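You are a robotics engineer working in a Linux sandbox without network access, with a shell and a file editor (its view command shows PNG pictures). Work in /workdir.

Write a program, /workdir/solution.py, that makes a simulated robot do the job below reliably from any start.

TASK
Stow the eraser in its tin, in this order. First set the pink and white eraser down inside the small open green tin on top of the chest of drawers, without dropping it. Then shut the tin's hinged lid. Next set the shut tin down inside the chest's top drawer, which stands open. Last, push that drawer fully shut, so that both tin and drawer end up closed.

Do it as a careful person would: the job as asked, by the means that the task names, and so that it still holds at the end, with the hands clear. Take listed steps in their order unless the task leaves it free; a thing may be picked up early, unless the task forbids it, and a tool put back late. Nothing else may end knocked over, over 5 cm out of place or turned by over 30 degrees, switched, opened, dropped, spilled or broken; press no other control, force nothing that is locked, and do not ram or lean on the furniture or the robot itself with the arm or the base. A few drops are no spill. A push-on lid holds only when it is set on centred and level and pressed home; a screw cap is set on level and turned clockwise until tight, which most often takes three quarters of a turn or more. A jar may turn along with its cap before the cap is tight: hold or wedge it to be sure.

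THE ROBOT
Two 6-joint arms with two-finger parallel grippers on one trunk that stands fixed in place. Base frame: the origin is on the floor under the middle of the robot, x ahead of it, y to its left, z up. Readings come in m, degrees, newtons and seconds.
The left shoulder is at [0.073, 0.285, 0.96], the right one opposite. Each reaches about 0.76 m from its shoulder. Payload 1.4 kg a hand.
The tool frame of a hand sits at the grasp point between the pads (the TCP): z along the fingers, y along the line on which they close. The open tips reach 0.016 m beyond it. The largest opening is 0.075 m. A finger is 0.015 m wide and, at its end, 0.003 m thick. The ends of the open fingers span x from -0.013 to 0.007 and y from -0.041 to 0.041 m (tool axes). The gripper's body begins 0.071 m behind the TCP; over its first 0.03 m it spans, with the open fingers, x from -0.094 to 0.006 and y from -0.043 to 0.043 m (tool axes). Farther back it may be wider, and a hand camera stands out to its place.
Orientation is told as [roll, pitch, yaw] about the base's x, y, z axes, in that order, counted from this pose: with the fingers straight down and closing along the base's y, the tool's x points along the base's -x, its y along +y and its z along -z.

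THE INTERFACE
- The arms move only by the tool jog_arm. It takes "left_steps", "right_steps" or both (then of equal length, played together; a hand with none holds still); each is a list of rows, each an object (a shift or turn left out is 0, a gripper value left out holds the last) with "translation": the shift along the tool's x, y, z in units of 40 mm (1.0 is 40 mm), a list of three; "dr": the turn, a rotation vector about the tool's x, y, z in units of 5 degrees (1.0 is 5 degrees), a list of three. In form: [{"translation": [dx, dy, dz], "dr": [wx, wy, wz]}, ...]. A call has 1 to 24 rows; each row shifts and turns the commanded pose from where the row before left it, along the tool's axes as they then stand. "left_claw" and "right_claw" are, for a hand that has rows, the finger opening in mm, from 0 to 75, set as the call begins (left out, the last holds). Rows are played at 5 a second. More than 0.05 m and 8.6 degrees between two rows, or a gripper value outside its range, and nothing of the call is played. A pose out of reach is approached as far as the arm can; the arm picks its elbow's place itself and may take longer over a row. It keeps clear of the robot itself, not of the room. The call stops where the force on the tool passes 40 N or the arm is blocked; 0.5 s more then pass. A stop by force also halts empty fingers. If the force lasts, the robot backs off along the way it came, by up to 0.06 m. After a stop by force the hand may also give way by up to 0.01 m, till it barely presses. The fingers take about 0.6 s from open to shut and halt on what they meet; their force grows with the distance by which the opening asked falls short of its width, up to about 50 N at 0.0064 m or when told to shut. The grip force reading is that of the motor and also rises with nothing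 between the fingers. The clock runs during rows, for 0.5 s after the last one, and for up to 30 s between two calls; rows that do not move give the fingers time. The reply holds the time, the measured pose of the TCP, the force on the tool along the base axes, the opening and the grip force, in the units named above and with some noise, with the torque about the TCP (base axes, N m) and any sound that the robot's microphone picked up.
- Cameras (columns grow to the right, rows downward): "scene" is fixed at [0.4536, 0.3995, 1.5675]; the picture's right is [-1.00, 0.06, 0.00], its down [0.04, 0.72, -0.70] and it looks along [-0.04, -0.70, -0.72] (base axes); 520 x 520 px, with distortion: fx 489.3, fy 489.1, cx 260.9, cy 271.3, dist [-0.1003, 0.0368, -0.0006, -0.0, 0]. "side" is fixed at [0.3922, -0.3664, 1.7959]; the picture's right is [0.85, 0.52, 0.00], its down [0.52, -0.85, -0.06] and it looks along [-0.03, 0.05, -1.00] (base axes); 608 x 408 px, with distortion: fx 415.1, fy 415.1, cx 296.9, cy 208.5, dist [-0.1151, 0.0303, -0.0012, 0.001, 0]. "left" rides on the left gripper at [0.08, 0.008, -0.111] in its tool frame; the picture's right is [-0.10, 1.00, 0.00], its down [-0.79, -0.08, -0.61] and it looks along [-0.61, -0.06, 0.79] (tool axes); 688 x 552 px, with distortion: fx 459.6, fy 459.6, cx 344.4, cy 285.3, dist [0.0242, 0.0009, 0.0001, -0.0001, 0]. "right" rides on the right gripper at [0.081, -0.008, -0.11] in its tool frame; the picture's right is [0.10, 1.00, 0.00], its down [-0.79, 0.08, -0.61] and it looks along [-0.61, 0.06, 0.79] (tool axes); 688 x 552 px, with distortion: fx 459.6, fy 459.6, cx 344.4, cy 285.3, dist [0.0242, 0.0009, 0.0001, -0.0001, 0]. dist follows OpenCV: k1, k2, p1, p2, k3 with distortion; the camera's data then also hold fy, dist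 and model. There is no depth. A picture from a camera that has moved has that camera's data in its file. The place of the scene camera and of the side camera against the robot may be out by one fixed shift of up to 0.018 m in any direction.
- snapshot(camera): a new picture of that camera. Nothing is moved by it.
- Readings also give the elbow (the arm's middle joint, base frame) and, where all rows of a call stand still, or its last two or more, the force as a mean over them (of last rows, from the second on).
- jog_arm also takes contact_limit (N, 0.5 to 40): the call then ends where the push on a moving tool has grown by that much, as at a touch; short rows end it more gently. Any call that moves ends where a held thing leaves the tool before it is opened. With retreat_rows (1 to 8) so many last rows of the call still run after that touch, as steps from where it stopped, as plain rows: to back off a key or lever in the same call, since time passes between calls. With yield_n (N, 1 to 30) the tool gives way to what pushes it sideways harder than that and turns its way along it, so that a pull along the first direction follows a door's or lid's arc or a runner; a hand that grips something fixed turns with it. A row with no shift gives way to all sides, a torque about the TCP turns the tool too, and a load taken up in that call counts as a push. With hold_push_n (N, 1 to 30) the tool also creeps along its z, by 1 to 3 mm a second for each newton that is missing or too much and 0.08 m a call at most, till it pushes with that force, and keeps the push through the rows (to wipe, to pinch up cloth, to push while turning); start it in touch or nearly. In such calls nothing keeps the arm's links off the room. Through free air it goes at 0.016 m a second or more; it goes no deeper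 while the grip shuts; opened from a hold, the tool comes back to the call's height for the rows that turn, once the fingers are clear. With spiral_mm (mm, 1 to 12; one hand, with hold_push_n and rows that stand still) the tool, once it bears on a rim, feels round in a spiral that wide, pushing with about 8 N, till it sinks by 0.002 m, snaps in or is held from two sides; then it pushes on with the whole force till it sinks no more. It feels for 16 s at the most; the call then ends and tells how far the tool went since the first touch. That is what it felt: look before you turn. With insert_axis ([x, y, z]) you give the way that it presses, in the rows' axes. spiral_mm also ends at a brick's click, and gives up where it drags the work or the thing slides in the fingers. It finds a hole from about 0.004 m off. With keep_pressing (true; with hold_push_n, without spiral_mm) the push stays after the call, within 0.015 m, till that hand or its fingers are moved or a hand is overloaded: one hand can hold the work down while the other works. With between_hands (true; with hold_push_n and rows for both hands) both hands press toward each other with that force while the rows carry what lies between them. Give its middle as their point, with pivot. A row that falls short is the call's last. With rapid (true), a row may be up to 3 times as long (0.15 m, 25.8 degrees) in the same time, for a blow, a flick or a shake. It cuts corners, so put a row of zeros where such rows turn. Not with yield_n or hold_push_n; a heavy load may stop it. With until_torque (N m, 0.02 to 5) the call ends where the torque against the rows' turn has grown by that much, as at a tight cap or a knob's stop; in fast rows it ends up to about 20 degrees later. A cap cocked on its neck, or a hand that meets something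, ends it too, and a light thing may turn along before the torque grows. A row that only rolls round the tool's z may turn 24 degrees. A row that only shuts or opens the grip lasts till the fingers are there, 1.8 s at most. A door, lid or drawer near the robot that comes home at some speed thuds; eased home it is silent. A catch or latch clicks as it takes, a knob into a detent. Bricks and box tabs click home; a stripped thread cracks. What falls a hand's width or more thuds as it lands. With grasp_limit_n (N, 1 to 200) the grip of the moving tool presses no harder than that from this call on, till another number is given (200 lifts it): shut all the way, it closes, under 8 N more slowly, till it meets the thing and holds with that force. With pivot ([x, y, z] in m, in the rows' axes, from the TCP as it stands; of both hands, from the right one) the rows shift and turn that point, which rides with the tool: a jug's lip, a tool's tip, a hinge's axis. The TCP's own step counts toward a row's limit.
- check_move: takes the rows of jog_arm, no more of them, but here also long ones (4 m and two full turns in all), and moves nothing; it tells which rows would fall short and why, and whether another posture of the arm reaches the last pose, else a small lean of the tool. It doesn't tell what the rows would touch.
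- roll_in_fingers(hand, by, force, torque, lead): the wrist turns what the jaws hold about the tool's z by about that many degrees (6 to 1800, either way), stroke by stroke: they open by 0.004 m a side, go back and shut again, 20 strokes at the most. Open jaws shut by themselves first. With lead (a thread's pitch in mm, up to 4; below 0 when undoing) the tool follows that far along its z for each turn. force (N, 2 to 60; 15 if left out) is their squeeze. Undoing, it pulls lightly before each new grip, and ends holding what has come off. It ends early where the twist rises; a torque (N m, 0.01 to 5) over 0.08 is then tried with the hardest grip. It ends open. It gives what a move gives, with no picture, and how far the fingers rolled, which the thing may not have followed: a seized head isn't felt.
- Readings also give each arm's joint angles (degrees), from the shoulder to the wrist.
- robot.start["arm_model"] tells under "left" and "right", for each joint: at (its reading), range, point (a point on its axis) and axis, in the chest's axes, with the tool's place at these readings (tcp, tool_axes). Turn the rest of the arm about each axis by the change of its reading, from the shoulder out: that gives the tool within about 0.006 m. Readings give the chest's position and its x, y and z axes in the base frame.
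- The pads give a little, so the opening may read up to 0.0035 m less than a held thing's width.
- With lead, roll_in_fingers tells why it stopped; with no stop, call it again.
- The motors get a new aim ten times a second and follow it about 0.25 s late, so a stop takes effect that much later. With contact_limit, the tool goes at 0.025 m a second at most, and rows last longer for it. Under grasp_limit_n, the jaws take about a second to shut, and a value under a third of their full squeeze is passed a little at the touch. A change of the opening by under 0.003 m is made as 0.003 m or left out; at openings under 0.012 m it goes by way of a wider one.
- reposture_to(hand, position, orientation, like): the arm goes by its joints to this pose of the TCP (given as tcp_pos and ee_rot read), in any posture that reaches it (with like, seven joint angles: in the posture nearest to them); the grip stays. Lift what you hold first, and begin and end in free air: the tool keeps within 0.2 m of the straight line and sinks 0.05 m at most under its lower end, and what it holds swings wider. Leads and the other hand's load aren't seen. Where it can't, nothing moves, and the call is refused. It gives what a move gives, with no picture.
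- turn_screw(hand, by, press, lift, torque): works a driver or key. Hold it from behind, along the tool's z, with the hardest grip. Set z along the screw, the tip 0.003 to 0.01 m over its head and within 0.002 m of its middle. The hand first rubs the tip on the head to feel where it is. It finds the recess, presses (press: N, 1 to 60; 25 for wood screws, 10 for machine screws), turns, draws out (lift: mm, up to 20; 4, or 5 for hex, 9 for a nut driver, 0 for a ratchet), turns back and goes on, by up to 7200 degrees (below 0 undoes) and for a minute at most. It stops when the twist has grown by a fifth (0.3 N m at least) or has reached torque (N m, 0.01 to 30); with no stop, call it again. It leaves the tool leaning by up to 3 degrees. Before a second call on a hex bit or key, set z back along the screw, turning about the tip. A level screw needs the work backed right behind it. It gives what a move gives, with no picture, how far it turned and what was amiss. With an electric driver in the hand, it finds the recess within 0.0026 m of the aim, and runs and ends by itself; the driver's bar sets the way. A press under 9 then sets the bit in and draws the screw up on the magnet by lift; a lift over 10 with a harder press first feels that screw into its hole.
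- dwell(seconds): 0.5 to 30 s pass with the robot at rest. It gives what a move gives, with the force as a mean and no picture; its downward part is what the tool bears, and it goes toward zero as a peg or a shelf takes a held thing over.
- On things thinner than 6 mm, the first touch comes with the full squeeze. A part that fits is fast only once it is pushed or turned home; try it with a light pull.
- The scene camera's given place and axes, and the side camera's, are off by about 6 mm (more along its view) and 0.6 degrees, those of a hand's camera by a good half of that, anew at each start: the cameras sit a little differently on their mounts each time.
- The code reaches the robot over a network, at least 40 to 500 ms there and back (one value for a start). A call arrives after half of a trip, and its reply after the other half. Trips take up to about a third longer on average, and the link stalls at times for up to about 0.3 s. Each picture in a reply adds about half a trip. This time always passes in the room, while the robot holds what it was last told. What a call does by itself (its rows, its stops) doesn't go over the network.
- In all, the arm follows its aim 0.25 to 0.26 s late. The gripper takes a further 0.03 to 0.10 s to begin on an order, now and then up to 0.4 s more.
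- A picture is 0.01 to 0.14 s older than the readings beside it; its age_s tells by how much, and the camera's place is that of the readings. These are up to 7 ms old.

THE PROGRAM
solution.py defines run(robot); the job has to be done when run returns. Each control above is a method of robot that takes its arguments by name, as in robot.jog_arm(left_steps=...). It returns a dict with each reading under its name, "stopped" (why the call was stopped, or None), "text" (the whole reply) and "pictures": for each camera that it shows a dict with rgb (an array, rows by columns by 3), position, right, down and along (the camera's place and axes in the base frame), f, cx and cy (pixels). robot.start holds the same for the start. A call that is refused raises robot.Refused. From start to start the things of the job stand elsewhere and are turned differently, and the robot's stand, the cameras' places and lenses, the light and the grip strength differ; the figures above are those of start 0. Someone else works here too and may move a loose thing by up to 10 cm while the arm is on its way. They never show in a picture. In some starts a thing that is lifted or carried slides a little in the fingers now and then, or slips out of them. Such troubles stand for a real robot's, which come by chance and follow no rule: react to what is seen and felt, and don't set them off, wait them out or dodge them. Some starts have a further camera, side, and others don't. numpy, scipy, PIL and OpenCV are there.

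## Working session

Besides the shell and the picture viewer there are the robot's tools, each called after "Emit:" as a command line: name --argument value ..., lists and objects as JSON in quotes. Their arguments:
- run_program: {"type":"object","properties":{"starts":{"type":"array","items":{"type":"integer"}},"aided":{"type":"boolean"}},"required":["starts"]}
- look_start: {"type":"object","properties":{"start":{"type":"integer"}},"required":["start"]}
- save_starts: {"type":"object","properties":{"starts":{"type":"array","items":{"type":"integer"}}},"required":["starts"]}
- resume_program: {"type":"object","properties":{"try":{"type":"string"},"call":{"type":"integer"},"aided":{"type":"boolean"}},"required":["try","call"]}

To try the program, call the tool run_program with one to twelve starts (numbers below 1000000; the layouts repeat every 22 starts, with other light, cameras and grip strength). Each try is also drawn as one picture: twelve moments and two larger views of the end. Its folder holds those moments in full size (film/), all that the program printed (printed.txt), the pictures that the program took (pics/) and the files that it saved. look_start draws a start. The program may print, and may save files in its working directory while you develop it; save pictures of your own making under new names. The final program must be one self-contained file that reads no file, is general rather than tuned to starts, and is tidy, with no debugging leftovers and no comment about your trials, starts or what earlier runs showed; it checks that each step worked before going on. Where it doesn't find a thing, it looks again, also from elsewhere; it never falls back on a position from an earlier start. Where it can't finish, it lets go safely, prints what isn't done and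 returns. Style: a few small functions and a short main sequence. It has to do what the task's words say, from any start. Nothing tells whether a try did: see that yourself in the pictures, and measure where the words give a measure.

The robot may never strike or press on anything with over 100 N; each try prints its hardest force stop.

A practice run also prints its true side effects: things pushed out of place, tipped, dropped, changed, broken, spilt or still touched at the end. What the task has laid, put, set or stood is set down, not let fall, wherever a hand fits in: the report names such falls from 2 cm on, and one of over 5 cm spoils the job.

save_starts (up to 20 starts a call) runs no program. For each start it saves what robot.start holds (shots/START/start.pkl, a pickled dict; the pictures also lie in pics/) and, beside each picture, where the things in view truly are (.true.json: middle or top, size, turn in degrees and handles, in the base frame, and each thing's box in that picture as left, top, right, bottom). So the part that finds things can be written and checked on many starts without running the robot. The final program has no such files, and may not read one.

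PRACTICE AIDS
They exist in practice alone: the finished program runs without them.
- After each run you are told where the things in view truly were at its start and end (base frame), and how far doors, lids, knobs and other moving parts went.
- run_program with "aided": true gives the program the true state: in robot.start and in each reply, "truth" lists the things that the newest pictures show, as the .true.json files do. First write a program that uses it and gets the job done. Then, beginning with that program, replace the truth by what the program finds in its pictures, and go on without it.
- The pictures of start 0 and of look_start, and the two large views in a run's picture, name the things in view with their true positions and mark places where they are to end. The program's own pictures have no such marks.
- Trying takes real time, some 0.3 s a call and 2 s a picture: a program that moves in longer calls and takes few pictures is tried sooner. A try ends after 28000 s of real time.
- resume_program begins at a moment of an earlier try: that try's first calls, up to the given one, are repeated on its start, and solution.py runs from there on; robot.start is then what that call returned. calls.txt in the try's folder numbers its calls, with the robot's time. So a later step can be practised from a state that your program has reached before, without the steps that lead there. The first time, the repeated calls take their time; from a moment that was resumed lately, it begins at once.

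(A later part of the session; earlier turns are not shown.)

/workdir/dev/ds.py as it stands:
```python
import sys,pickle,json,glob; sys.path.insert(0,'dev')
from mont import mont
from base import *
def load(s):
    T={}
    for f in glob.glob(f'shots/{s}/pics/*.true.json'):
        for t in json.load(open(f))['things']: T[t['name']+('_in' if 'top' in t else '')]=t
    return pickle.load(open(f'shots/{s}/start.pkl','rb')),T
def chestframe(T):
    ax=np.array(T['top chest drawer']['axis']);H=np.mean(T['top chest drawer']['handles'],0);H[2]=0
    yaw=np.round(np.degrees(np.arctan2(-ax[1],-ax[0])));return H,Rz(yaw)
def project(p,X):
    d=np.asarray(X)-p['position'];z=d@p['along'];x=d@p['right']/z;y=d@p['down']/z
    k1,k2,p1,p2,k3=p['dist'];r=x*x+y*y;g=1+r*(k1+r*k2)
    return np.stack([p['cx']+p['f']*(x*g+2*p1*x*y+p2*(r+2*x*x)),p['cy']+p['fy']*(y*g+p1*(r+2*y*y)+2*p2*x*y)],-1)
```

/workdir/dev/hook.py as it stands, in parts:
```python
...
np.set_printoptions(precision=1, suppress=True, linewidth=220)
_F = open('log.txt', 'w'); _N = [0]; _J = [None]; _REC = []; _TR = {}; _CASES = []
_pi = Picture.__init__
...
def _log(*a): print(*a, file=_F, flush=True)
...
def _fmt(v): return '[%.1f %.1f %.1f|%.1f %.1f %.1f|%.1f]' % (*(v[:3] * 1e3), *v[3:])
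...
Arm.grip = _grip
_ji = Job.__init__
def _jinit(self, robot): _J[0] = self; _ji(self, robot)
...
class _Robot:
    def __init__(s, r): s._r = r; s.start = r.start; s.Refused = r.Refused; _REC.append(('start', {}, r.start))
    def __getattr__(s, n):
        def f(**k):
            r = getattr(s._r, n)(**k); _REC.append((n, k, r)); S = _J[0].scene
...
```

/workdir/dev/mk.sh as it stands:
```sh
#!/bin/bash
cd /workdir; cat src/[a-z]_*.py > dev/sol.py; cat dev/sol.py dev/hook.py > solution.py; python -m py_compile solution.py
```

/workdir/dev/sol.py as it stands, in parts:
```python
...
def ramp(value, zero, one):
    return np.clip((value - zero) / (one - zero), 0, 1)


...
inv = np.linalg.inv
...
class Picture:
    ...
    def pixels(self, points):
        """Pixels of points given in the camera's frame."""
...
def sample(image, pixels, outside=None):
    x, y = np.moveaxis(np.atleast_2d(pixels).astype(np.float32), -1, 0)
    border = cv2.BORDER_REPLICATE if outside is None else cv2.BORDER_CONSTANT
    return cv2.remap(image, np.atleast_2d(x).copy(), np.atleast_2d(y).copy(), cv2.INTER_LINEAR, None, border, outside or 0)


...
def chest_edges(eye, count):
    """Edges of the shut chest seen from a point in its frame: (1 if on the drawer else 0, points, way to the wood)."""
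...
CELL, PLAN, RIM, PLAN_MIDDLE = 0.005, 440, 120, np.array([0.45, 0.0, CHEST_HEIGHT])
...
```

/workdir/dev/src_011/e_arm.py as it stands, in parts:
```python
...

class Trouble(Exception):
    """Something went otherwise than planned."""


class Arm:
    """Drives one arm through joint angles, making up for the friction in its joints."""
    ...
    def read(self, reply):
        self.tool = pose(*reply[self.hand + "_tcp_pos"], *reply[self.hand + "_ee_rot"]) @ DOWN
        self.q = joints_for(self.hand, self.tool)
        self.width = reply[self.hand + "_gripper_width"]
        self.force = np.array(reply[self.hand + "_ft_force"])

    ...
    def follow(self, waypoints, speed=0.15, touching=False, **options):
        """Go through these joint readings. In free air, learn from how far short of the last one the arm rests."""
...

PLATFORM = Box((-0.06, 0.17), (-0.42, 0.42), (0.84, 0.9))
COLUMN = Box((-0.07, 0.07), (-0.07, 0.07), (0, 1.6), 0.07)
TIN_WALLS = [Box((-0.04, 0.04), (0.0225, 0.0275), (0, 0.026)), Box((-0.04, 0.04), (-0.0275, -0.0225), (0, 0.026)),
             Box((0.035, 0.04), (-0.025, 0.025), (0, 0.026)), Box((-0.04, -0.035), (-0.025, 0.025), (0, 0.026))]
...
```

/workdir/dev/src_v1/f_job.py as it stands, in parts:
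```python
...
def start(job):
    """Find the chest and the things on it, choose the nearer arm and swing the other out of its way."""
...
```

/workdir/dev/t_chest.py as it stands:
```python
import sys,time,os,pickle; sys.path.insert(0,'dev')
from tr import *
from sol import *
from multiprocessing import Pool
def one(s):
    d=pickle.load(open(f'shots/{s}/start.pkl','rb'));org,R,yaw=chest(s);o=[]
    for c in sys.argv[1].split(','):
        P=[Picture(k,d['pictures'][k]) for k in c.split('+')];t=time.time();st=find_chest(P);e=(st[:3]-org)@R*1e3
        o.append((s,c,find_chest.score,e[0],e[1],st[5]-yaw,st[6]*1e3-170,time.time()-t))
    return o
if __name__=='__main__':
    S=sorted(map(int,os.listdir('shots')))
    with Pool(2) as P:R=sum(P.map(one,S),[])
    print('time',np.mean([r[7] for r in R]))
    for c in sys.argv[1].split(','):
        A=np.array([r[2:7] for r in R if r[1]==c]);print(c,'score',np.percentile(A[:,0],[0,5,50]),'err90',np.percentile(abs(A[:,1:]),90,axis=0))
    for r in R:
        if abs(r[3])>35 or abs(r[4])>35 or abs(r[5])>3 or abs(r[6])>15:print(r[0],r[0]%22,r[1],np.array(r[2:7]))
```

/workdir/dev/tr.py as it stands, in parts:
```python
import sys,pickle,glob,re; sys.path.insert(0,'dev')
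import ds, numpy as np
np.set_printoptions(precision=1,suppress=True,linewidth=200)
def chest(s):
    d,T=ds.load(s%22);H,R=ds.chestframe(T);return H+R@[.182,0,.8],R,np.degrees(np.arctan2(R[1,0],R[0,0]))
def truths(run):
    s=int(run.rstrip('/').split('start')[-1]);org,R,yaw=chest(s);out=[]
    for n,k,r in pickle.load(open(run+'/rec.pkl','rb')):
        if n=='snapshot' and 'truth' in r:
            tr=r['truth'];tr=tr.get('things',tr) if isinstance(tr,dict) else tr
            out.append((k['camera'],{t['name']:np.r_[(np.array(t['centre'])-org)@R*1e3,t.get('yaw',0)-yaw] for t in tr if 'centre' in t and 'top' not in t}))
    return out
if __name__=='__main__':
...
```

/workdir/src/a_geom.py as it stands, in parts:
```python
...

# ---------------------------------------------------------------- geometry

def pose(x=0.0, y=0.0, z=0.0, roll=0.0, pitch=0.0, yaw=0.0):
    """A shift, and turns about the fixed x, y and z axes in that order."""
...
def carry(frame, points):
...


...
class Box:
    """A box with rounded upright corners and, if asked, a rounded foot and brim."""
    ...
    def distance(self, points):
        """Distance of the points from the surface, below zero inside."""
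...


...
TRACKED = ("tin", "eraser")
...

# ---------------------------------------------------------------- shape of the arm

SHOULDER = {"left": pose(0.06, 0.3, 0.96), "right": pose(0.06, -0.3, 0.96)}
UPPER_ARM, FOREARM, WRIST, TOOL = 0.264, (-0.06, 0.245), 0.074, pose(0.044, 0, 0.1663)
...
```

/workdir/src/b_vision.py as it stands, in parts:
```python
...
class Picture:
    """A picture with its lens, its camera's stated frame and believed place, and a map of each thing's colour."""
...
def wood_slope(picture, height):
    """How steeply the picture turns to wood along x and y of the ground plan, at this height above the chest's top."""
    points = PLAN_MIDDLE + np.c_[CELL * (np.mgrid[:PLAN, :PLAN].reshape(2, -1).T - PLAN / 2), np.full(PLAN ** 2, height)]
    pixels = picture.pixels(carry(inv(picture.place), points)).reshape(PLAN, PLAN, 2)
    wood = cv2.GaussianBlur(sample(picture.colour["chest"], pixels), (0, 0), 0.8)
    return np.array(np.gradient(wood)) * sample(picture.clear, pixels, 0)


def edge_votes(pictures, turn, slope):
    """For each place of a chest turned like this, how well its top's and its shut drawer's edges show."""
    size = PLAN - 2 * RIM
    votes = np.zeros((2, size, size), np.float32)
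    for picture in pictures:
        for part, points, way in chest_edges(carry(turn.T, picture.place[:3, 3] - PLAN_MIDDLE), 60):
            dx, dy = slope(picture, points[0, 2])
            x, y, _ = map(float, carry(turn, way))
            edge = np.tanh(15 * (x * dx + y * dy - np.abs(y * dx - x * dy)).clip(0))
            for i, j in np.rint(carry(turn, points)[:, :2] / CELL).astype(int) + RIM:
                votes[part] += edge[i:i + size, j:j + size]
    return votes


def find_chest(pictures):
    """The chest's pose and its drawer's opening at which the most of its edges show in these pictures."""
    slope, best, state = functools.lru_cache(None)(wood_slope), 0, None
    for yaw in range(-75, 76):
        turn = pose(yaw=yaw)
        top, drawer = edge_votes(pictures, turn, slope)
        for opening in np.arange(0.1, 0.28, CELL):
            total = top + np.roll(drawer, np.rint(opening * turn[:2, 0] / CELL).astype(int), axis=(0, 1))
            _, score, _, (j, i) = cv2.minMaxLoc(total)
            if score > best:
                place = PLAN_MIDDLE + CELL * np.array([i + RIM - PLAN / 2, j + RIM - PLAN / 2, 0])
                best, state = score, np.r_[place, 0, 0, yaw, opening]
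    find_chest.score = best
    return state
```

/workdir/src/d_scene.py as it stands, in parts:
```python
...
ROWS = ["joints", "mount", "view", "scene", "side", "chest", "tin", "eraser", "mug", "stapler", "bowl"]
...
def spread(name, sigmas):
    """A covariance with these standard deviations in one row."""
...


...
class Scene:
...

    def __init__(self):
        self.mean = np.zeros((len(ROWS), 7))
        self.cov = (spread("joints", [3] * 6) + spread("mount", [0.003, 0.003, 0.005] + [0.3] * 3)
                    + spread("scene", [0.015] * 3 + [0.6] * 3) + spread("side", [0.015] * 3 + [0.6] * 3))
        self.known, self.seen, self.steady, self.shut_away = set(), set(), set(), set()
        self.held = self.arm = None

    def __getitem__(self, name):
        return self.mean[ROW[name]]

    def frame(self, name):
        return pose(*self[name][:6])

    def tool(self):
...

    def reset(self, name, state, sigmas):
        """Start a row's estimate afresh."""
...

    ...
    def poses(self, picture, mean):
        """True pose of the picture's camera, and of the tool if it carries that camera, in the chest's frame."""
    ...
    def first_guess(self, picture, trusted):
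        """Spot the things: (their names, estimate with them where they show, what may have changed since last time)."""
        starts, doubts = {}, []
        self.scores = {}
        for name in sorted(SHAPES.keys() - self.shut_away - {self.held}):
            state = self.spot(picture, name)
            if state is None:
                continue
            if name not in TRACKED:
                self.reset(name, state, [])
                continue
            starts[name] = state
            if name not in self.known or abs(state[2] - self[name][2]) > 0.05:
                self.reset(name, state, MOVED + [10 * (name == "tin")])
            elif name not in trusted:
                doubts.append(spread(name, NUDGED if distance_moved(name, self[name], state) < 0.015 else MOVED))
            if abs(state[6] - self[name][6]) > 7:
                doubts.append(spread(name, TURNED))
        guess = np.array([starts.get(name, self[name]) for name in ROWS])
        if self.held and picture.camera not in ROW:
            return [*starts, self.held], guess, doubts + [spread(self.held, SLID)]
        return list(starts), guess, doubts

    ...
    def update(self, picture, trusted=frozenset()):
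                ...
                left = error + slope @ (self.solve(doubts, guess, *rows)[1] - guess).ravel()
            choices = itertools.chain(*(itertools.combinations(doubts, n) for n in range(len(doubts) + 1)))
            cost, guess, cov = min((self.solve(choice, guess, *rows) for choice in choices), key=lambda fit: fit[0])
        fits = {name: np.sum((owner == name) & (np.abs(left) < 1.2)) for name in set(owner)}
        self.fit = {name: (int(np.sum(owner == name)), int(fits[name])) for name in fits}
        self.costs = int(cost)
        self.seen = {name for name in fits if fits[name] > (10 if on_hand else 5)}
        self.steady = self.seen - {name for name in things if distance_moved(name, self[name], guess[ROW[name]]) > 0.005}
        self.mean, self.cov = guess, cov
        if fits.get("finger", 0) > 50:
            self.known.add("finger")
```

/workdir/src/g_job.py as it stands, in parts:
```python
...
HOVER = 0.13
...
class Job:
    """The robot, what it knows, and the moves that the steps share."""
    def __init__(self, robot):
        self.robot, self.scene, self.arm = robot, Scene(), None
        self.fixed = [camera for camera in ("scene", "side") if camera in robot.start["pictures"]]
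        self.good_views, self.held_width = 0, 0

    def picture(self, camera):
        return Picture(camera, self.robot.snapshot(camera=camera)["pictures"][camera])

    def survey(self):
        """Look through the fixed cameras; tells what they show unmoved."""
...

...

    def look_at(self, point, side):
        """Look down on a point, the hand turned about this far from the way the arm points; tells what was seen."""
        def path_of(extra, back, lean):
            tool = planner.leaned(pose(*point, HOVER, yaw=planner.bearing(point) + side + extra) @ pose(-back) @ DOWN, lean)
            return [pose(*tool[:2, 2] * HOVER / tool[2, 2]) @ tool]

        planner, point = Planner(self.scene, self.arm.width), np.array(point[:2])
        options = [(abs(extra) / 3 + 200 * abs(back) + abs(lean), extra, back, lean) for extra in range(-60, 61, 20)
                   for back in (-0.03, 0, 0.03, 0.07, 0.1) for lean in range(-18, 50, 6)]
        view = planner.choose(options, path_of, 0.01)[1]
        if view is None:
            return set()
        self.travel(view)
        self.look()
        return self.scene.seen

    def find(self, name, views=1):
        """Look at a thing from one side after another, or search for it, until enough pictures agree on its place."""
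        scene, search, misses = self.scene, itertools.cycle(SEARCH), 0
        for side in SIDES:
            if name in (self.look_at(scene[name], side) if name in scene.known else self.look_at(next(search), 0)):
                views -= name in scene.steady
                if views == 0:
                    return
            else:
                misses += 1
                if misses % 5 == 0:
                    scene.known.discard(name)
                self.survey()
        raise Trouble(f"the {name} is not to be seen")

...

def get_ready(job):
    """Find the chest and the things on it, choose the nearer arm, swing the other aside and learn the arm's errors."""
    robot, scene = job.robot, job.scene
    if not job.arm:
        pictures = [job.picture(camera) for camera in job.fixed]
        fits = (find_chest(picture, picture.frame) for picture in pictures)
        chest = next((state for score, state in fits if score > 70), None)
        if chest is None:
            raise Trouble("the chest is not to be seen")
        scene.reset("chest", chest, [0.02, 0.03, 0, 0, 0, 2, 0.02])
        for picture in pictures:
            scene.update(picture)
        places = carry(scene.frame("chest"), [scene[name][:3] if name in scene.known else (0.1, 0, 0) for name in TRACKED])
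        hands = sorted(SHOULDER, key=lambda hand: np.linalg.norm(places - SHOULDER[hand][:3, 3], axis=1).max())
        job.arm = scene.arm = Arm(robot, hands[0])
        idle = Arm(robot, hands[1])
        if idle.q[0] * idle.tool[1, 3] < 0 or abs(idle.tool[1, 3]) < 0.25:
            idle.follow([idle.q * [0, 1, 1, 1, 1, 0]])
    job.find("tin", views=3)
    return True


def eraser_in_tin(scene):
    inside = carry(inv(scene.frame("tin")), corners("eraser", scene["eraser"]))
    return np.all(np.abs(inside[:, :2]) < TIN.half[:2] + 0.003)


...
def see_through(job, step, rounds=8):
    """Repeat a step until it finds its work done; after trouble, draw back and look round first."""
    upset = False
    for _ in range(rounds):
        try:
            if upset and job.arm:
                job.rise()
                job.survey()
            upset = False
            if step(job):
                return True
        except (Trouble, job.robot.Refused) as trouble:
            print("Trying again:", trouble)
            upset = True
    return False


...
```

```bash
cd /workdir; export OMP_NUM_THREADS=1 OPENBLAS_NUM_THREADS=1; python - <<'E'
p='src/e_arm.py';s=open(p).read()
t='''class Trouble(Exception):
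    """Something went otherwise than planned."""


'''
s=s.replace(t,'');open(p,'w').write(s)
p='src/a_geom.py';s=open(p).read()
s=s.replace('# ---------------------------------------------------------------- geometry',t+'# ---------------------------------------------------------------- geometry');open(p,'w').write(s)

p='src/b_vision.py';s=open(p).read()
s=s.replace('''    slope, best, state = functools.lru_cache(None)(wood_slope), 0, None
    for yaw in range(-75, 76):''','''    slope, best, state = functools.lru_cache(None)(wood_slope), 70, None
    for yaw in yaws:''').replace("def find_chest(pictures):","def find_chest(pictures, yaws):")
s=s.replace('''    find_chest.score = best
''','''    if state is None:
        raise Trouble("the chest is not to be seen")
''')
open(p,'w').write(s)

p='src/d_scene.py';s=open(p).read()
old=s[s.index("    def __init__(self):"):s.index("    def __getitem__")]
new='''    def __init__(self):
        self.mean, self.cov = np.zeros((len(ROWS), 7)), None
        self.known, self.seen, self.steady, self.shut_away = set(), set(), set(), set()
        self.held = self.arm = None

    def restart(self, chest):
        """Forget the things and doubt the arm and the cameras anew, with the chest in this state."""
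        self.cov = (spread("joints", [3] * 6) + spread("mount", [0.003, 0.003, 0.005] + [0.3] * 3)
                    + spread("scene", [0.015] * 3 + [0.6] * 3) + spread("side", [0.015] * 3 + [0.6] * 3))
        self.known = set()
        self.reset("chest", chest, [0.02, 0.03, 0, 0, 0, 2, 0.02])

'''
s=s.replace(old,new)
s=s.replace('''        self.mean, self.cov = guess, cov
''','''        self.mean, self.cov = guess, cov
        picture.place = self.frame("chest") @ self.poses(picture, self.mean)[0]
''')
open(p,'w').write(s)

p='src/g_job.py';s=open(p).read()
s=s.replace('''        self.good_views, self.held_width = 0, 0

    def picture(self, camera):
        return Picture(camera, self.robot.snapshot(camera=camera)["pictures"][camera])
''','''        self.newest = {camera: Picture(camera, robot.start["pictures"][camera]) for camera in self.fixed}
        self.good_views, self.held_width = 0, 0

    def picture(self, camera):
        self.newest[camera] = Picture(camera, self.robot.snapshot(camera=camera)["pictures"][camera])
        return self.newest[camera]
''')
s=s.replace("def look_at(self, point, side):","def look_at(self, point, side=0, height=HOVER):")
s=s.replace("pose(*point, HOVER, yaw","pose(*point, height, yaw").replace("tool[:2, 2] * HOVER / tool[2, 2]","tool[:2, 2] * height / tool[2, 2]").replace("self.look_at(next(search), 0)","self.look_at(next(search))")
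old=s[s.index("def get_ready(job):"):s.index("def eraser_in_tin")]
new='''def choose_arm(robot, scene):
    """The arm that is nearer to the things; the other one swings aside."""
    places = carry(scene.frame("chest"), [scene[name][:3] if name in scene.known else (0.1, 0, 0) for name in TRACKED])
    near, far = sorted(SHOULDER, key=lambda hand: np.linalg.norm(places - SHOULDER[hand][:3, 3], axis=1).max())
    idle = Arm(robot, far)
    if idle.q[0] * idle.tool[1, 3] < 0 or abs(idle.tool[1, 3]) < 0.25:
        idle.follow([idle.q * [0, 1, 1, 1, 1, 0]])
    return Arm(robot, near)


def get_ready(job):
    """Find the chest, learn the arm's errors by looking at the tin, and then check the chest from above its corner."""
    scene = job.scene
    yaws = scene["chest"][5] + np.arange(-6, 7) if job.good_views else range(-75, 76)
    chest = find_chest(job.newest.values(), yaws)
    if job.good_views >= 3 and np.all(np.abs(chest - scene["chest"]) < [0.015, 0.015, 1, 1, 1, 2.5, 0.012]):
        return True
    scene.restart(chest)
    job.good_views = 0
    job.survey()
    job.arm = scene.arm = job.arm or choose_arm(job.robot, scene)
    job.find("tin", views=3)
    job.look_at((0.02, math.copysign(0.36, scene["tin"][1])), height=0.24)
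    job.survey()
    return False


'''
s=s.replace(old,new)
s=s.replace('''            if upset and job.arm:''','''            if upset and job.arm:''')
open(p,'w').write(s)

p='dev/hook.py';s=open(p).read()
s=s.replace("_ji = Job.__init__",'''_fc = find_chest
def find_chest(pics, yaws):
    t = _t.time(); r = _fc(pics, yaws); S = _J[0].scene
    _log('CHEST', [p.camera for p in pics], _fmt(r * [1, 1, 1, 1, 1, 1, 1e3]), 'diff', _fmt((r - S['chest']) * [1, 1, 1, 1, 1, 1, 1e3]), '%.1fs' % (_t.time() - t))
    return r
_ji = Job.__init__''')
s=s.replace("def __init__(s, r): s._r = r; s.start = r.start; s.Refused = r.Refused; _REC.append(('start', {}, r.start))",
"""def __init__(s, r):
        s._r = r; s.start = dict(r.start); s.Refused = r.Refused; _REC.append(('start', {}, r.start))
        if _NOSIDE: s.start['pictures'] = {k: v for k, v in r.start['pictures'].items() if k != 'side'}""")
s=s.replace("_F = open(","_NOSIDE = True\n_F = open(")
open(p,'w').write(s)
E
dev/mk.sh; sed -i 's/st=find_chest(P);/st=find_chest(P,range(-75,76));/; s/find_chest.score/0/' dev/t_chest.py; time timeout 570 python dev/t_chest.py scene
```

```text
time 2.42374495949064
scene score [0. 0. 0.] err90 [23.  28.3  1.   5.5]
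5 5 scene [   0.   -10.9 -200.8    0.     0. ]
10 10 scene [  0.  17. -15.   0.  15.]
19 19 scene [  0.   24.8 -46.3   0.    5. ]
46 2 scene [ 0.  -4.2 74.6  1.   5. ]
64 20 scene [  0.   30.5 -17.3   0.   15. ]
69 3 scene [ 0.  39.   9.5  0.   5. ]
82 16 scene [  0.   -3.5 102.2   0.    0. ]
87 21 scene [  0.    3.3 -90.5  -1.   -5. ]
91 3 scene [ 0.  -7.  62.6 -1.  -5. ]
110 0 scene [  0.  -10.5  45.6   0.    0. ]
128 18 scene [ 0.  13.5 35.7  0.   0. ]
133 1 scene [   0. -323.   -5.    1.   85.]
147 15 scene [  0. -48.  35.   0. -55.]
real	2m57.662s
user	5m35.189s
sys	0m5.364s
```

```bash
cd /workdir; export OMP_NUM_THREADS=1 OPENBLAS_NUM_THREADS=1; cat > dev/t_c2.py <<'E'
import sys,time,os,pickle; sys.path.insert(0,'dev')
from tr import *
from sol import *
ims=[];ms=[]
for s in map(int,sys.argv[1:]):
    d=pickle.load(open(f'shots/{s}/start.pkl','rb'));p=Picture('scene',d['pictures']['scene']);st=find_chest([p],range(-75,76))
    im=np.clip(p.rgb[...,::-1]*1.3,0,255).astype(np.uint8);C=pose(*st[:6])
    for part,pts,_ in chest_edges(carry(inv(C),p.frame[:3,3]),60):
        for u in p.pixels(carry(inv(p.frame)@C@pose(-part*st[6]),pts)):cv2.circle(im,tuple(np.int32(u)),1,(0,0,255),-1)
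    m=p.colour['chest'];m=np.uint8(ramp(m,np.percentile(m,2),np.percentile(m,99.5))*255)
    ims.append(cv2.resize(im,(400,400)));ms.append(cv2.resize(cv2.cvtColor(m,8),(400,400)))
cv2.imwrite('dev/m0.png',np.vstack([np.hstack(ims),np.hstack(ms)]))
E
python dev/t_c2.py 5 133 147 82
```

```text
(no output)
```

View /workdir/dev/m0.png

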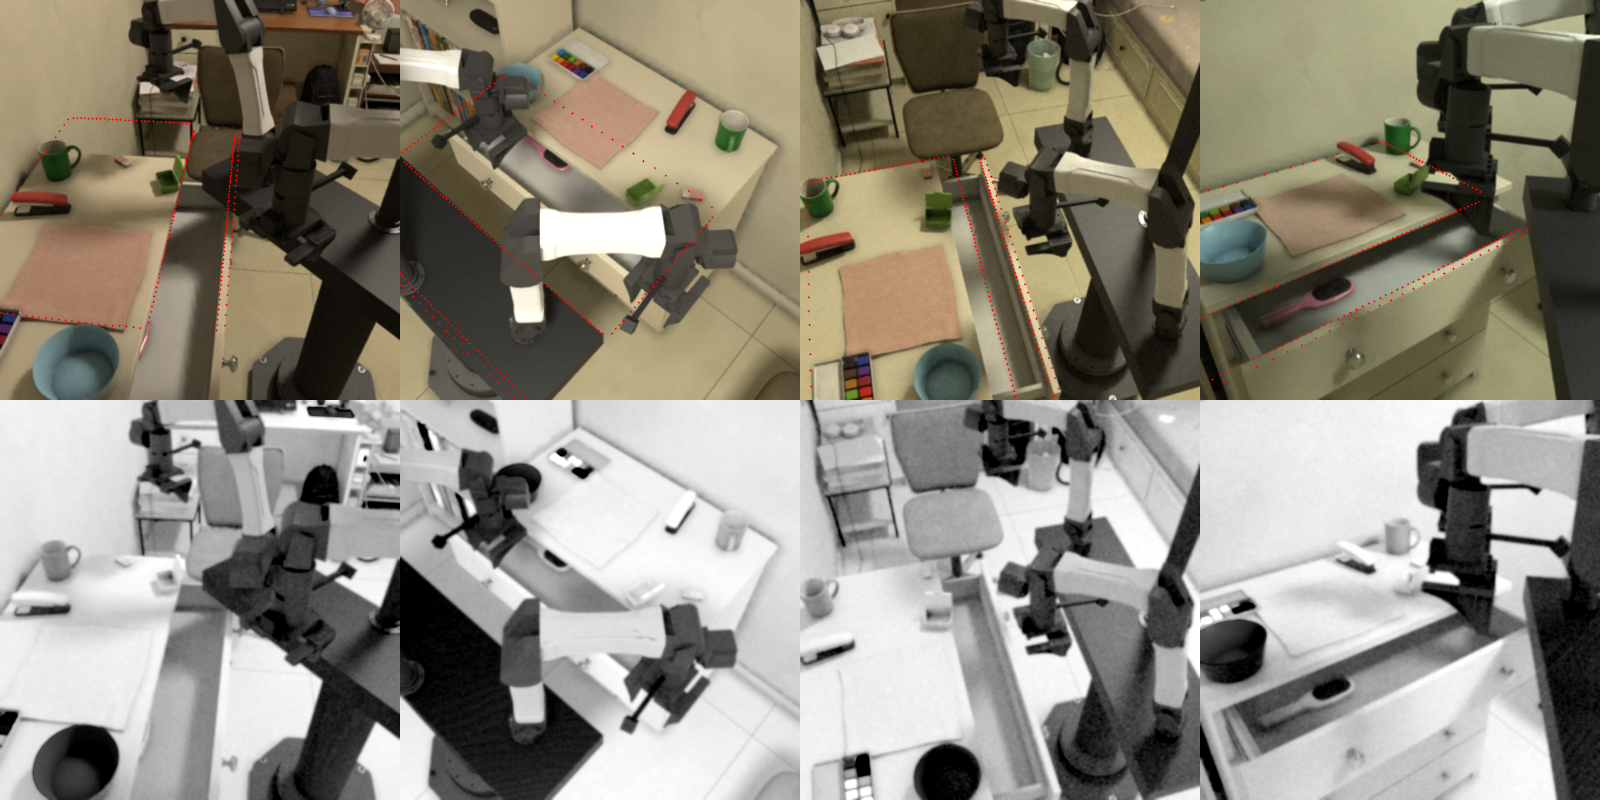

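```bash
cd /workdir; export OMP_NUM_THREADS=1 OPENBLAS_NUM_THREADS=1; cat > dev/t_c3.py <<'E'
import sys,time,os,pickle; sys.path.insert(0,'dev')
from tr import *
import sol; from sol import *
from multiprocessing import Pool
V=eval(sys.argv[1])
def mk(lo,hi,gain):
    def ws(picture,height):
        points = PLAN_MIDDLE + np.c_[CELL * (np.mgrid[:PLAN, :PLAN].reshape(2, -1).T - PLAN / 2), np.full(PLAN ** 2, height)]
        pixels = picture.pixels(carry(inv(picture.place), points)).reshape(PLAN, PLAN, 2)
        wood = cv2.GaussianBlur(sample(picture.colour["chest"], pixels), (0, 0), 0.8)
        w=ramp(cv2.dilate(wood,np.ones((5,5)))-np.percentile(picture.colour['chest'],80),lo,hi)
        return np.float32(np.array(np.gradient(wood)) * sample(picture.clear, pixels, 0)*w*gain)
    return ws
def one(s):
    d=pickle.load(open(f'shots/{s}/start.pkl','rb'));org,R,yaw=chest(s);o=[];P=[Picture('scene',d['pictures']['scene'])]
    for v in V:
        sol.wood_slope=mk(*v)
        try:st=find_chest(P,yaw+np.arange(-2,3))
        except Trouble:st=np.zeros(7)
        e=(st[:3]-org)@R*1e3;o.append((s,e[0],e[1],st[6]*1e3-170))
    return o
with Pool(2) as P:R=np.array(P.map(one,sorted(map(int,os.listdir('shots')))))
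for k,v in enumerate(V):print(v,[tuple(np.round(r).astype(int).tolist()) for r in R[:,k] if abs(r[1])>42 or abs(r[2])>45 or abs(r[3])>22])
E
time python dev/t_c3.py '[(-1.2,-.4,1),(-.9,-.3,1),(-1.2,-.4,.6),(-.8,-.1,1),(-1.2,-.4,1.6),(-.9,-.3,.6),(-1.2,-.4,.35)]'
```

```text
(-1.2, -0.4, 1) [(5, -7, -204, 0), (19, 25, -46, 5), (46, -4, 75, 5), (82, -3, 102, 0), (87, 3, -91, -5), (91, -7, 63, -5), (110, -11, 46, 0), (128, 10, -88, -5), (133, -323, -5, 85), (147, -48, 35, -55)]
(-0.9, -0.3, 1) [(19, 25, -46, 5), (46, -4, 75, 5), (82, -3, 102, 0), (87, 3, -91, -5), (91, -7, 63, -5), (110, -11, 46, 0), (128, 10, -95, -5), (133, -318, -5, 90)]
(-1.2, -0.4, 0.6) [(19, 25, -46, 5), (46, -4, 75, 0), (82, -3, 95, 0), (91, -7, 63, -5), (110, -11, 46, 0), (128, 10, -95, -5), (133, -323, -5, 85)]
(-0.8, -0.1, 1) [(19, 25, -46, 5), (46, -4, 75, 5), (82, -3, 102, 0), (87, 3, -91, -5), (91, -7, 63, -5), (110, -11, 46, 0), (128, 10, -95, -5), (133, -318, -5, 90)]
(-1.2, -0.4, 1.6) [(5, -7, -204, 0), (19, 32, -46, 15), (46, -4, 75, 5), (82, 0, 99, 5), (87, -4, -91, -10), (91, -7, 63, -5), (110, -11, 46, 0), (128, 10, -88, -5), (147, -48, 35, -55)]
(-0.9, -0.3, 0.6) [(19, 25, -46, 5), (46, -4, 75, 0), (82, -3, 95, 0), (91, -7, 63, -5), (110, -11, 46, 0), (128, 10, -95, -5), (133, -318, -5, 90)]
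(-1.2, -0.4, 0.35) [(8, -293, 5, 80), (19, 25, -46, 5), (23, -313, -130, -60), (29, -488, 30, -170), (46, -4, 75, 0), (52, -488, 30, -170), (71, -488, -70, -170), (82, -3, 95, 0), (88, -488, -170, -170), (91, -7, 63, -5), (110, -11, 46, 0), (128, 10, -95, -5), (133, -318, -5, 90), (141, -488, -170, -170)]
real	1m41.810s
user	2m54.654s
sys	0m23.641s
```

```bash
cd /workdir; export OMP_NUM_THREADS=1 OPENBLAS_NUM_THREADS=1; python - <<'E'
p='src/e_arm.py';s=open(p).read()
t='''PLATFORM = Box((-0.06, 0.17), (-0.42, 0.42), (0.84, 0.9))
COLUMN = Box((-0.07, 0.07), (-0.07, 0.07), (0, 1.6), 0.07)
'''
s=s.replace(t,'');open(p,'w').write(s)
p='src/a_geom.py';s=open(p).read()
s=s.replace('''# ---------------------------------------------------------------- shape of the arm

''','''# ---------------------------------------------------------------- shape of the robot

'''+t);open(p,'w').write(s)
p='src/b_vision.py';s=open(p).read()
s=s.replace('''    return np.array(np.gradient(wood)) * sample(picture.clear, pixels, 0)
''','''    woody = ramp(cv2.dilate(wood, np.ones((5, 5))) - np.percentile(picture.colour["chest"], 80), -0.9, -0.3)
    rays = picture.place[:3, 3] - points
    free = PLATFORM.distance(points + rays * (PLATFORM.high[2] - points[:, 2:]) / rays[:, 2:]).reshape(PLAN, PLAN) > 0.03
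    return np.float32(np.gradient(wood) * woody * free * sample(picture.clear, pixels, 0))
''').replace("np.tanh(15 * (x","np.tanh(11 * (x").replace("(wood_slope), 70, None","(wood_slope), 50, None")
open(p,'w').write(s)
E
dev/mk.sh; sed -i 's/st=find_chest(P,range(-75,76));/st=find_chest(P,range(-75,76) if len(sys.argv)>2 else yaw+np.arange(-3,4));/' dev/t_chest.py;  time timeout 570 python dev/t_chest.py scene all; python dev/t_chest.py scene+side
```

```text
time 2.4937336717333114
scene score [0. 0. 0.] err90 [21.9 28.3  1.   5. ]
19 19 scene [  0.   24.8 -46.3   0.    5. ]
46 2 scene [ 0.  -4.2 74.6  1.   0. ]
69 3 scene [ 0.  35.4  6.   0.   5. ]
82 16 scene [ 0.  -3.5 95.1  0.   0. ]
87 21 scene [  0.    3.3 -90.5  -1.   -5. ]
91 3 scene [ 0.  -7.  62.6 -1.  -5. ]
110 0 scene [  0.  -10.5  45.6   0.    0. ]
128 18 scene [  0.   10.  -95.1   1.   -5. ]
time 0.4900548321860177
scene+side score [0. 0. 0.] err90 [17.8 15.   1.   5. ]
32 10 scene+side [ 0. 12.  0.  0. 20.]
66 0 scene+side [ 0.   3.6  3.2  0.  15. ]
68 2 scene+side [ 0.  20.6 -6.7 -1.  25. ]
90 2 scene+side [  0.  -21.8   0.4   0.  -25. ]
100 12 scene+side [ 0.  -1.  14.1  0.  15. ]
108 20 scene+side [  0.   12.8 -20.9   0.   25. ]
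real	3m1.425s
user	5m43.513s
sys	0m5.846s
```

Emit:
run_program --starts '[82,128,46,147,141,91,87]' --aided true

```text
start 82: the program ran to its end; ended at 231 s after 106 calls; force stops 0; side effects: none; picture: runs/018_start82/film.png
truly, at the start (base frame, m): eraser middle [0.438, -0.57, 0.806], turned -35.0 degrees; mint tin top [0.451, -0.431, 0.802], turned 74.0 degrees; mint tin lid middle [0.419, -0.416, 0.849], turned to 105.0 degrees (shut 0.0, open 105.0); mint tin middle [0.451, -0.431, 0.813], turned 64.0 degrees; top chest drawer inside top [0.5, -0.26, 0.653], turned -135.0 degrees; top chest drawer middle [0.458, -0.217, 0.679], slid to 0.17 (shut 0.0, open 0.343); face towel middle [0.636, -0.296, 0.803], its own corners [[0.841, -0.292, 0.803], [0.64, -0.1, 0.806], [0.44, -0.3, 0.803], [0.646, -0.491, 0.803]], 100% lying open
truly, at the end (base frame, m): eraser middle [0.468, -0.375, 0.663], turned -134.0 degrees; mint tin top [0.469, -0.376, 0.654], turned 56.0 degrees; mint tin lid middle [0.469, -0.376, 0.683], turned to -0.0 degrees (shut 0.0, open 105.0); mint tin middle [0.469, -0.376, 0.666], turned 46.0 degrees; top chest drawer middle [0.578, -0.337, 0.679], slid to -0.0 (shut 0.0, open 0.343); face towel middle [0.636, -0.296, 0.803], its own corners [[0.841, -0.292, 0.803], [0.64, -0.1, 0.806], [0.44, -0.3, 0.803], [0.646, -0.491, 0.803]], 100% lying open; wash bowl middle [0.75, -0.064, 0.83], turned 135.0 degrees; hairbrush middle [0.756, -0.247, 0.673], turned -135.0 degrees; stapler middle [0.622, -0.552, 0.816], turned 145.0 degrees; second chest drawer middle [0.577, -0.337, 0.515], slid to 0.0 (shut 0.0, open 0.343); stapler arm middle [0.621, -0.551, 0.841], turned to -0.0 degrees (shut 0.0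, open 9.0)
truly, parts that move: mint tin lid turns from 0 (shut) to 105 (open) degrees: 105 at the start, -0 to 105 on the way, -0 at the end; top chest drawer slides from 0 (shut) to 343 (open) mm: 170 at the start, 0 to 170 on the way, -0 at the end; stapler arm turns from 0 (shut) to 9 (open) degrees: -0 at the start, -0 to -0 on the way, -0 at the end; second chest drawer slides from 0 (shut) to 343 (open) mm: 0 at the start, 0 to 0 on the way, 0 at the end; third chest drawer slides from 0 (shut) to 343 (open) mm: 0 at the start, 0 to 0 on the way, 0 at the end
Trying again: the fingers missed the eraser
Done: the eraser is in the shut tin, and the tin in the shut drawer.

start 128: the program ran to its end; ended at 202 s after 93 calls; force stops 0; side effects: none; picture: runs/018_start128/film.png
truly, at the start (base frame, m): eraser middle [0.276, -0.527, 0.806], turned 75.0 degrees; mint tin top [0.38, -0.479, 0.802], turned -98.0 degrees; mint tin lid middle [0.415, -0.491, 0.849], turned to 105.0 degrees (shut 0.0, open 105.0); mint tin middle [0.38, -0.479, 0.813], turned -108.0 degrees; top chest drawer inside top [0.5, -0.33, 0.653], turned -135.0 degrees; top chest drawer middle [0.458, -0.288, 0.679], slid to 0.17 (shut 0.0, open 0.343); face towel middle [0.636, -0.367, 0.803], its own corners [[0.841, -0.362, 0.803], [0.64, -0.171, 0.806], [0.44, -0.371, 0.803], [0.646, -0.562, 0.803]], 100% lying open
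truly, at the end (base frame, m): eraser middle [0.544, -0.369, 0.663], turned 45.0 degrees; mint tin top [0.544, -0.369, 0.654], turned 55.0 degrees; mint tin lid middle [0.544, -0.369, 0.683], turned to -0.0 degrees (shut 0.0, open 105.0); mint tin middle [0.544, -0.369, 0.666], turned 45.0 degrees; top chest drawer middle [0.578, -0.408, 0.679], slid to -0.0 (shut 0.0, open 0.343); face towel middle [0.636, -0.367, 0.803], its own corners [[0.841, -0.362, 0.803], [0.64, -0.171, 0.806], [0.44, -0.371, 0.803], [0.646, -0.562, 0.803]], 100% lying open; wash bowl middle [0.75, -0.134, 0.83], turned 135.0 degrees; hairbrush middle [0.756, -0.317, 0.673], turned -135.0 degrees; stapler middle [0.622, -0.622, 0.816], turned 145.0 degrees; second chest drawer middle [0.577, -0.408, 0.515], slid to 0.0 (shut 0.0, open 0.343); stapler arm middle [0.621, -0.621, 0.841], turned to -0.0 degrees (shut 0.0, open 9.0)
truly, parts that move: mint tin lid turns from 0 (shut) to 105 (open) degrees: 105 at the start, -0 to 105 on the way, -0 at the end; top chest drawer slides from 0 (shut) to 343 (open) mm: 170 at the start, 0 to 170 on the way, -0 at the end; stapler arm turns from 0 (shut) to 9 (open) degrees: -0 at the start, -0 to -0 on the way, -0 at the end; second chest drawer slides from 0 (shut) to 343 (open) mm: 0 at the start, 0 to 0 on the way, 0 at the end; third chest drawer slides from 0 (shut) to 343 (open) mm: 0 at the start, 0 to 0 on the way, 0 at the end
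Done: the eraser is in the shut tin, and the tin in the shut drawer.

start 46: the program ran to its end; ended at 195 s after 89 calls; force stops 0; side effects: none; picture: runs/018_start46/film.png
truly, at the start (base frame, m): eraser middle [0.368, -0.706, 0.806], turned 171.0 degrees; mint tin top [0.429, -0.55, 0.802], turned -9.0 degrees; mint tin lid middle [0.44, -0.516, 0.849], turned to 105.0 degrees (shut 0.0, open 105.0); mint tin middle [0.429, -0.55, 0.813], turned -19.0 degrees; top chest drawer inside top [0.5, -0.33, 0.653], turned -135.0 degrees; top chest drawer middle [0.458, -0.288, 0.679], slid to 0.17 (shut 0.0, open 0.343); mug middle [0.502, -0.742, 0.847], turned 165.0 degrees
truly, at the end (base frame, m): eraser middle [0.539, -0.375, 0.663], turned -136.0 degrees; mint tin top [0.542, -0.375, 0.654], turned 56.0 degrees; mint tin lid middle [0.542, -0.375, 0.683], turned to -0.0 degrees (shut 0.0, open 105.0); mint tin middle [0.542, -0.375, 0.666], turned 46.0 degrees; top chest drawer middle [0.578, -0.408, 0.679], slid to -0.0 (shut 0.0, open 0.343); face towel middle [0.636, -0.367, 0.803], its own corners [[0.841, -0.362, 0.803], [0.64, -0.171, 0.806], [0.44, -0.371, 0.803], [0.646, -0.562, 0.803]], 100% lying open; wash bowl middle [0.75, -0.134, 0.83], turned 135.0 degrees; hairbrush middle [0.756, -0.318, 0.673], turned -135.0 degrees; stapler middle [0.622, -0.622, 0.816], turned 145.0 degrees; second chest drawer middle [0.577, -0.408, 0.515], slid to 0.0 (shut 0.0, open 0.343); stapler arm middle [0.621, -0.621, 0.841], turned to -0.0 degrees (shut 0.0, open 9.0)
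truly, parts that move: mint tin lid turns from 0 (shut) to 105 (open) degrees: 105 at the start, -0 to 105 on the way, -0 at the end; top chest drawer slides from 0 (shut) to 343 (open) mm: 170 at the start, 0 to 170 on the way, -0 at the end; stapler arm turns from 0 (shut) to 9 (open) degrees: -0 at the start, -0 to -0 on the way, -0 at the end; second chest drawer slides from 0 (shut) to 343 (open) mm: 0 at the start, 0 to 0 on the way, 0 at the end; third chest drawer slides from 0 (shut) to 343 (open) mm: 0 at the start, 0 to 0 on the way, 0 at the end
Done: the eraser is in the shut tin, and the tin in the shut drawer.

start 147: the program ran to its end; ended at 181 s after 90 calls; force stops 0; side effects: none; picture: runs/018_start147/film.png
truly, at the start (base frame, m): eraser middle [0.522, -0.379, 0.806], turned 88.0 degrees; mint tin top [0.519, -0.184, 0.802], turned 173.0 degrees; mint tin lid middle [0.508, -0.219, 0.849], turned to 105.0 degrees (shut 0.0, open 105.0); mint tin middle [0.519, -0.184, 0.813], turned 163.0 degrees; top chest drawer inside top [0.537, -0.03, 0.653], turned -90.0 degrees; top chest drawer middle [0.477, -0.03, 0.679], slid to 0.17 (shut 0.0, open 0.343); wash bowl middle [0.575, 0.285, 0.83], turned 180.0 degrees; hairbrush middle [0.538, 0.16, 0.673], turned -90.0 degrees; face towel middle [0.66, 0.04, 0.803], its own corners [[0.801, 0.188, 0.803], [0.524, 0.182, 0.806], [0.523, -0.101, 0.803], [0.804, -0.091, 0.803]], 100% lying open
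truly, at the end (base frame, m): eraser middle [0.6, -0.176, 0.663], turned -90.0 degrees; mint tin lid middle [0.599, -0.177, 0.683], turned to -0.0 degrees (shut 0.0, open 105.0); mint tin middle [0.599, -0.177, 0.666], turned 90.0 degrees; top chest drawer middle [0.647, -0.03, 0.679], slid to -0.0 (shut 0.0, open 0.343); face towel middle [0.66, 0.04, 0.803], its own corners [[0.801, 0.188, 0.803], [0.524, 0.182, 0.806], [0.523, -0.101, 0.803], [0.804, -0.091, 0.803]], 100% lying open; wash bowl middle [0.575, 0.285, 0.83], turned 180.0 degrees; hairbrush middle [0.71, 0.16, 0.673], turned -90.0 degrees; second chest drawer middle [0.647, -0.03, 0.515], slid to 0.0 (shut 0.0, open 0.343); stapler middle [0.83, -0.15, 0.816], turned -170.0 degrees; stapler arm middle [0.829, -0.151, 0.841], turned to -0.0 degrees (shut 0.0, open 9.0); paint box middle [0.81, 0.25, 0.808], turned -90.0 degrees
truly, parts that move: mint tin lid turns from 0 (shut) to 105 (open) degrees: 105 at the start, -0 to 105 on the way, -0 at the end; top chest drawer slides from 0 (shut) to 343 (open) mm: 170 at the start, 0 to 170 on the way, -0 at the end; stapler arm turns from 0 (shut) to 9 (open) degrees: -0 at the start, -0 to -0 on the way, -0 at the end; second chest drawer slides from 0 (shut) to 343 (open) mm: 0 at the start, 0 to 0 on the way, 0 at the end; third chest drawer slides from 0 (shut) to 343 (open) mm: 0 at the start, 0 to 0 on the way, 0 at the end
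Done: the eraser is in the shut tin, and the tin in the shut drawer.

start 141: the program ran to its end; ended at 176 s after 79 calls; force stops 0; side effects: none; picture: runs/018_start141/film.png
truly, at the start (base frame, m): eraser middle [0.313, -0.6, 0.806], turned -100.0 degrees; mint tin top [0.411, -0.373, 0.802], turned -106.0 degrees; mint tin lid middle [0.443, -0.388, 0.849], turned to 105.0 degrees (shut 0.0, open 105.0); mint tin middle [0.411, -0.373, 0.813], turned -116.0 degrees; top chest drawer inside top [0.5, -0.26, 0.653], turned -135.0 degrees; top chest drawer middle [0.458, -0.217, 0.679], slid to 0.17 (shut 0.0, open 0.343); mug middle [0.502, -0.672, 0.847], turned 165.0 degrees
truly, at the end (base frame, m): eraser middle [0.469, -0.372, 0.663], turned 45.0 degrees; mint tin lid middle [0.47, -0.372, 0.683], turned to -0.0 degrees (shut 0.0, open 105.0); mint tin middle [0.47, -0.372, 0.666], turned -135.0 degrees; top chest drawer middle [0.578, -0.337, 0.679], slid to -0.0 (shut 0.0, open 0.343); face towel middle [0.636, -0.296, 0.803], its own corners [[0.841, -0.292, 0.803], [0.64, -0.1, 0.806], [0.44, -0.3, 0.803], [0.646, -0.491, 0.803]], 100% lying open; wash bowl middle [0.75, -0.064, 0.83], turned 135.0 degrees; hairbrush middle [0.756, -0.247, 0.673], turned -135.0 degrees; second chest drawer middle [0.577, -0.337, 0.515], slid to 0.0 (shut 0.0, open 0.343); stapler middle [0.622, -0.552, 0.816], turned 145.0 degrees; stapler arm middle [0.621, -0.551, 0.841], turned to -0.0 degrees (shut 0.0, open 9.0)
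truly, parts that move: mint tin lid turns from 0 (shut) to 105 (open) degrees: 105 at the start, -0 to 105 on the way, -0 at the end; top chest drawer slides from 0 (shut) to 343 (open) mm: 170 at the start, 0 to 170 on the way, -0 at the end; stapler arm turns from 0 (shut) to 9 (open) degrees: -0 at the start, -0 to -0 on the way, -0 at the end; second chest drawer slides from 0 (shut) to 343 (open) mm: 0 at the start, 0 to 0 on the way, 0 at the end; third chest drawer slides from 0 (shut) to 343 (open) mm: 0 at the start, 0 to 0 on the way, 0 at the end
Done: the eraser is in the shut tin, and the tin in the shut drawer.

start 91: the program ran to its end; ended at 260 s after 112 calls; force stops 0; side effects: none; picture: runs/018_start91/film.png
truly, at the start (base frame, m): eraser middle [0.405, -0.48, 0.806], turned 80.0 degrees; mint tin top [0.449, -0.35, 0.802], turned 151.0 degrees; mint tin lid middle [0.427, -0.378, 0.849], turned to 105.0 degrees (shut 0.0, open 105.0); mint tin middle [0.449, -0.35, 0.813], turned 141.0 degrees; top chest drawer inside top [0.571, -0.189, 0.653], turned -135.0 degrees; top chest drawer middle [0.528, -0.147, 0.679], slid to 0.17 (shut 0.0, open 0.343)
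truly, at the end (base frame, m): eraser middle [0.545, -0.302, 0.663], turned -134.0 degrees; mint tin top [0.544, -0.299, 0.654], turned -126.0 degrees; mint tin lid middle [0.544, -0.299, 0.683], turned to -0.0 degrees (shut 0.0, open 105.0); mint tin middle [0.544, -0.299, 0.666], turned -136.0 degrees; top chest drawer middle [0.649, -0.267, 0.679], slid to -0.0 (shut 0.0, open 0.343); face towel middle [0.707, -0.226, 0.803], its own corners [[0.912, -0.221, 0.803], [0.711, -0.029, 0.806], [0.51, -0.229, 0.803], [0.716, -0.421, 0.803]], 100% lying open; wash bowl middle [0.82, 0.007, 0.83], turned 135.0 degrees; hairbrush middle [0.827, -0.176, 0.673], turned -135.0 degrees; stapler middle [0.693, -0.481, 0.816], turned 145.0 degrees; second chest drawer middle [0.648, -0.266, 0.515], slid to 0.0 (shut 0.0, open 0.343); stapler arm middle [0.692, -0.48, 0.841], turned to -0.0 degrees (shut 0.0, open 9.0)
truly, parts that move: mint tin lid turns from 0 (shut) to 105 (open) degrees: 105 at the start, -0 to 105 on the way, -0 at the end; top chest drawer slides from 0 (shut) to 343 (open) mm: 170 at the start, 0 to 170 on the way, -0 at the end; stapler arm turns from 0 (shut) to 9 (open) degrees: -0 at the start, -0 to -0 on the way, -0 at the end; second chest drawer slides from 0 (shut) to 343 (open) mm: 0 at the start, 0 to 0 on the way, 0 at the end; third chest drawer slides from 0 (shut) to 343 (open) mm: 0 at the start, 0 to 0 on the way, 0 at the end
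Done: the eraser is in the shut tin, and the tin in the shut drawer.

start 87: the program ran to its end; ended at 132 s after 72 calls; force stops 0; side effects: none; picture: runs/018_start87/film.png
truly, at the start (base frame, m): eraser middle [0.847, 0.018, 0.806], turned 55.0 degrees; mint tin top [0.752, 0.019, 0.802], turned 64.0 degrees; mint tin lid middle [0.723, 0.04, 0.849], turned to 105.0 degrees (shut 0.0, open 105.0); mint tin middle [0.752, 0.019, 0.813], turned 54.0 degrees; top chest drawer inside top [0.613, 0.146, 0.653], turned -45.0 degrees; top chest drawer middle [0.571, 0.104, 0.679], slid to 0.17 (shut 0.0, open 0.343); wash bowl middle [0.417, 0.396, 0.83], turned -135.0 degrees
truly, at the end (base frame, m): eraser middle [0.847, 0.018, 0.806], turned 55.0 degrees; mint tin top [0.752, 0.019, 0.802], turned 64.0 degrees; mint tin lid middle [0.723, 0.04, 0.849], turned to 105.0 degrees (shut 0.0, open 105.0); mint tin middle [0.752, 0.019, 0.813], turned 54.0 degrees; top chest drawer inside top [0.613, 0.146, 0.653], turned -45.0 degrees; top chest drawer middle [0.571, 0.104, 0.679], slid to 0.17 (shut 0.0, open 0.343); face towel middle [0.65, 0.283, 0.803], its own corners [[0.645, 0.488, 0.803], [0.453, 0.287, 0.806], [0.653, 0.086, 0.803], [0.845, 0.292, 0.803]], 100% lying open; hairbrush middle [0.479, 0.282, 0.673], turned -45.0 degrees; wash bowl middle [0.417, 0.396, 0.83], turned -135.0 degrees
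truly, parts that move: mint tin lid turns from 0 (shut) to 105 (open) degrees: 105 at the start, 105 to 105 on the way, 105 at the end; top chest drawer slides from 0 (shut) to 343 (open) mm: 170 at the start, 170 to 170 on the way, 170 at the end; stapler arm turns from 0 (shut) to 9 (open) degrees: -0 at the start, -0 to -0 on the way, -0 at the end; second chest drawer slides from 0 (shut) to 343 (open) mm: 0 at the start, 0 to 0 on the way, 0 at the end
Trying again: the arm finds no way to grip the eraser
Trying again: the arm finds no way to grip the eraser
Trying again: the arm finds no way to grip the eraser
Trying again: the arm finds no way to grip the eraser
Trying again: the arm finds no way to grip the eraser
Trying again: the arm finds no way to grip the eraser
Trying again: the arm finds no way to grip the eraser
Trying again: the arm finds no way to grip the eraser
Not done: set the eraser down in the tin, shut the lid, set the tin down in the drawer, push the drawer shut
```

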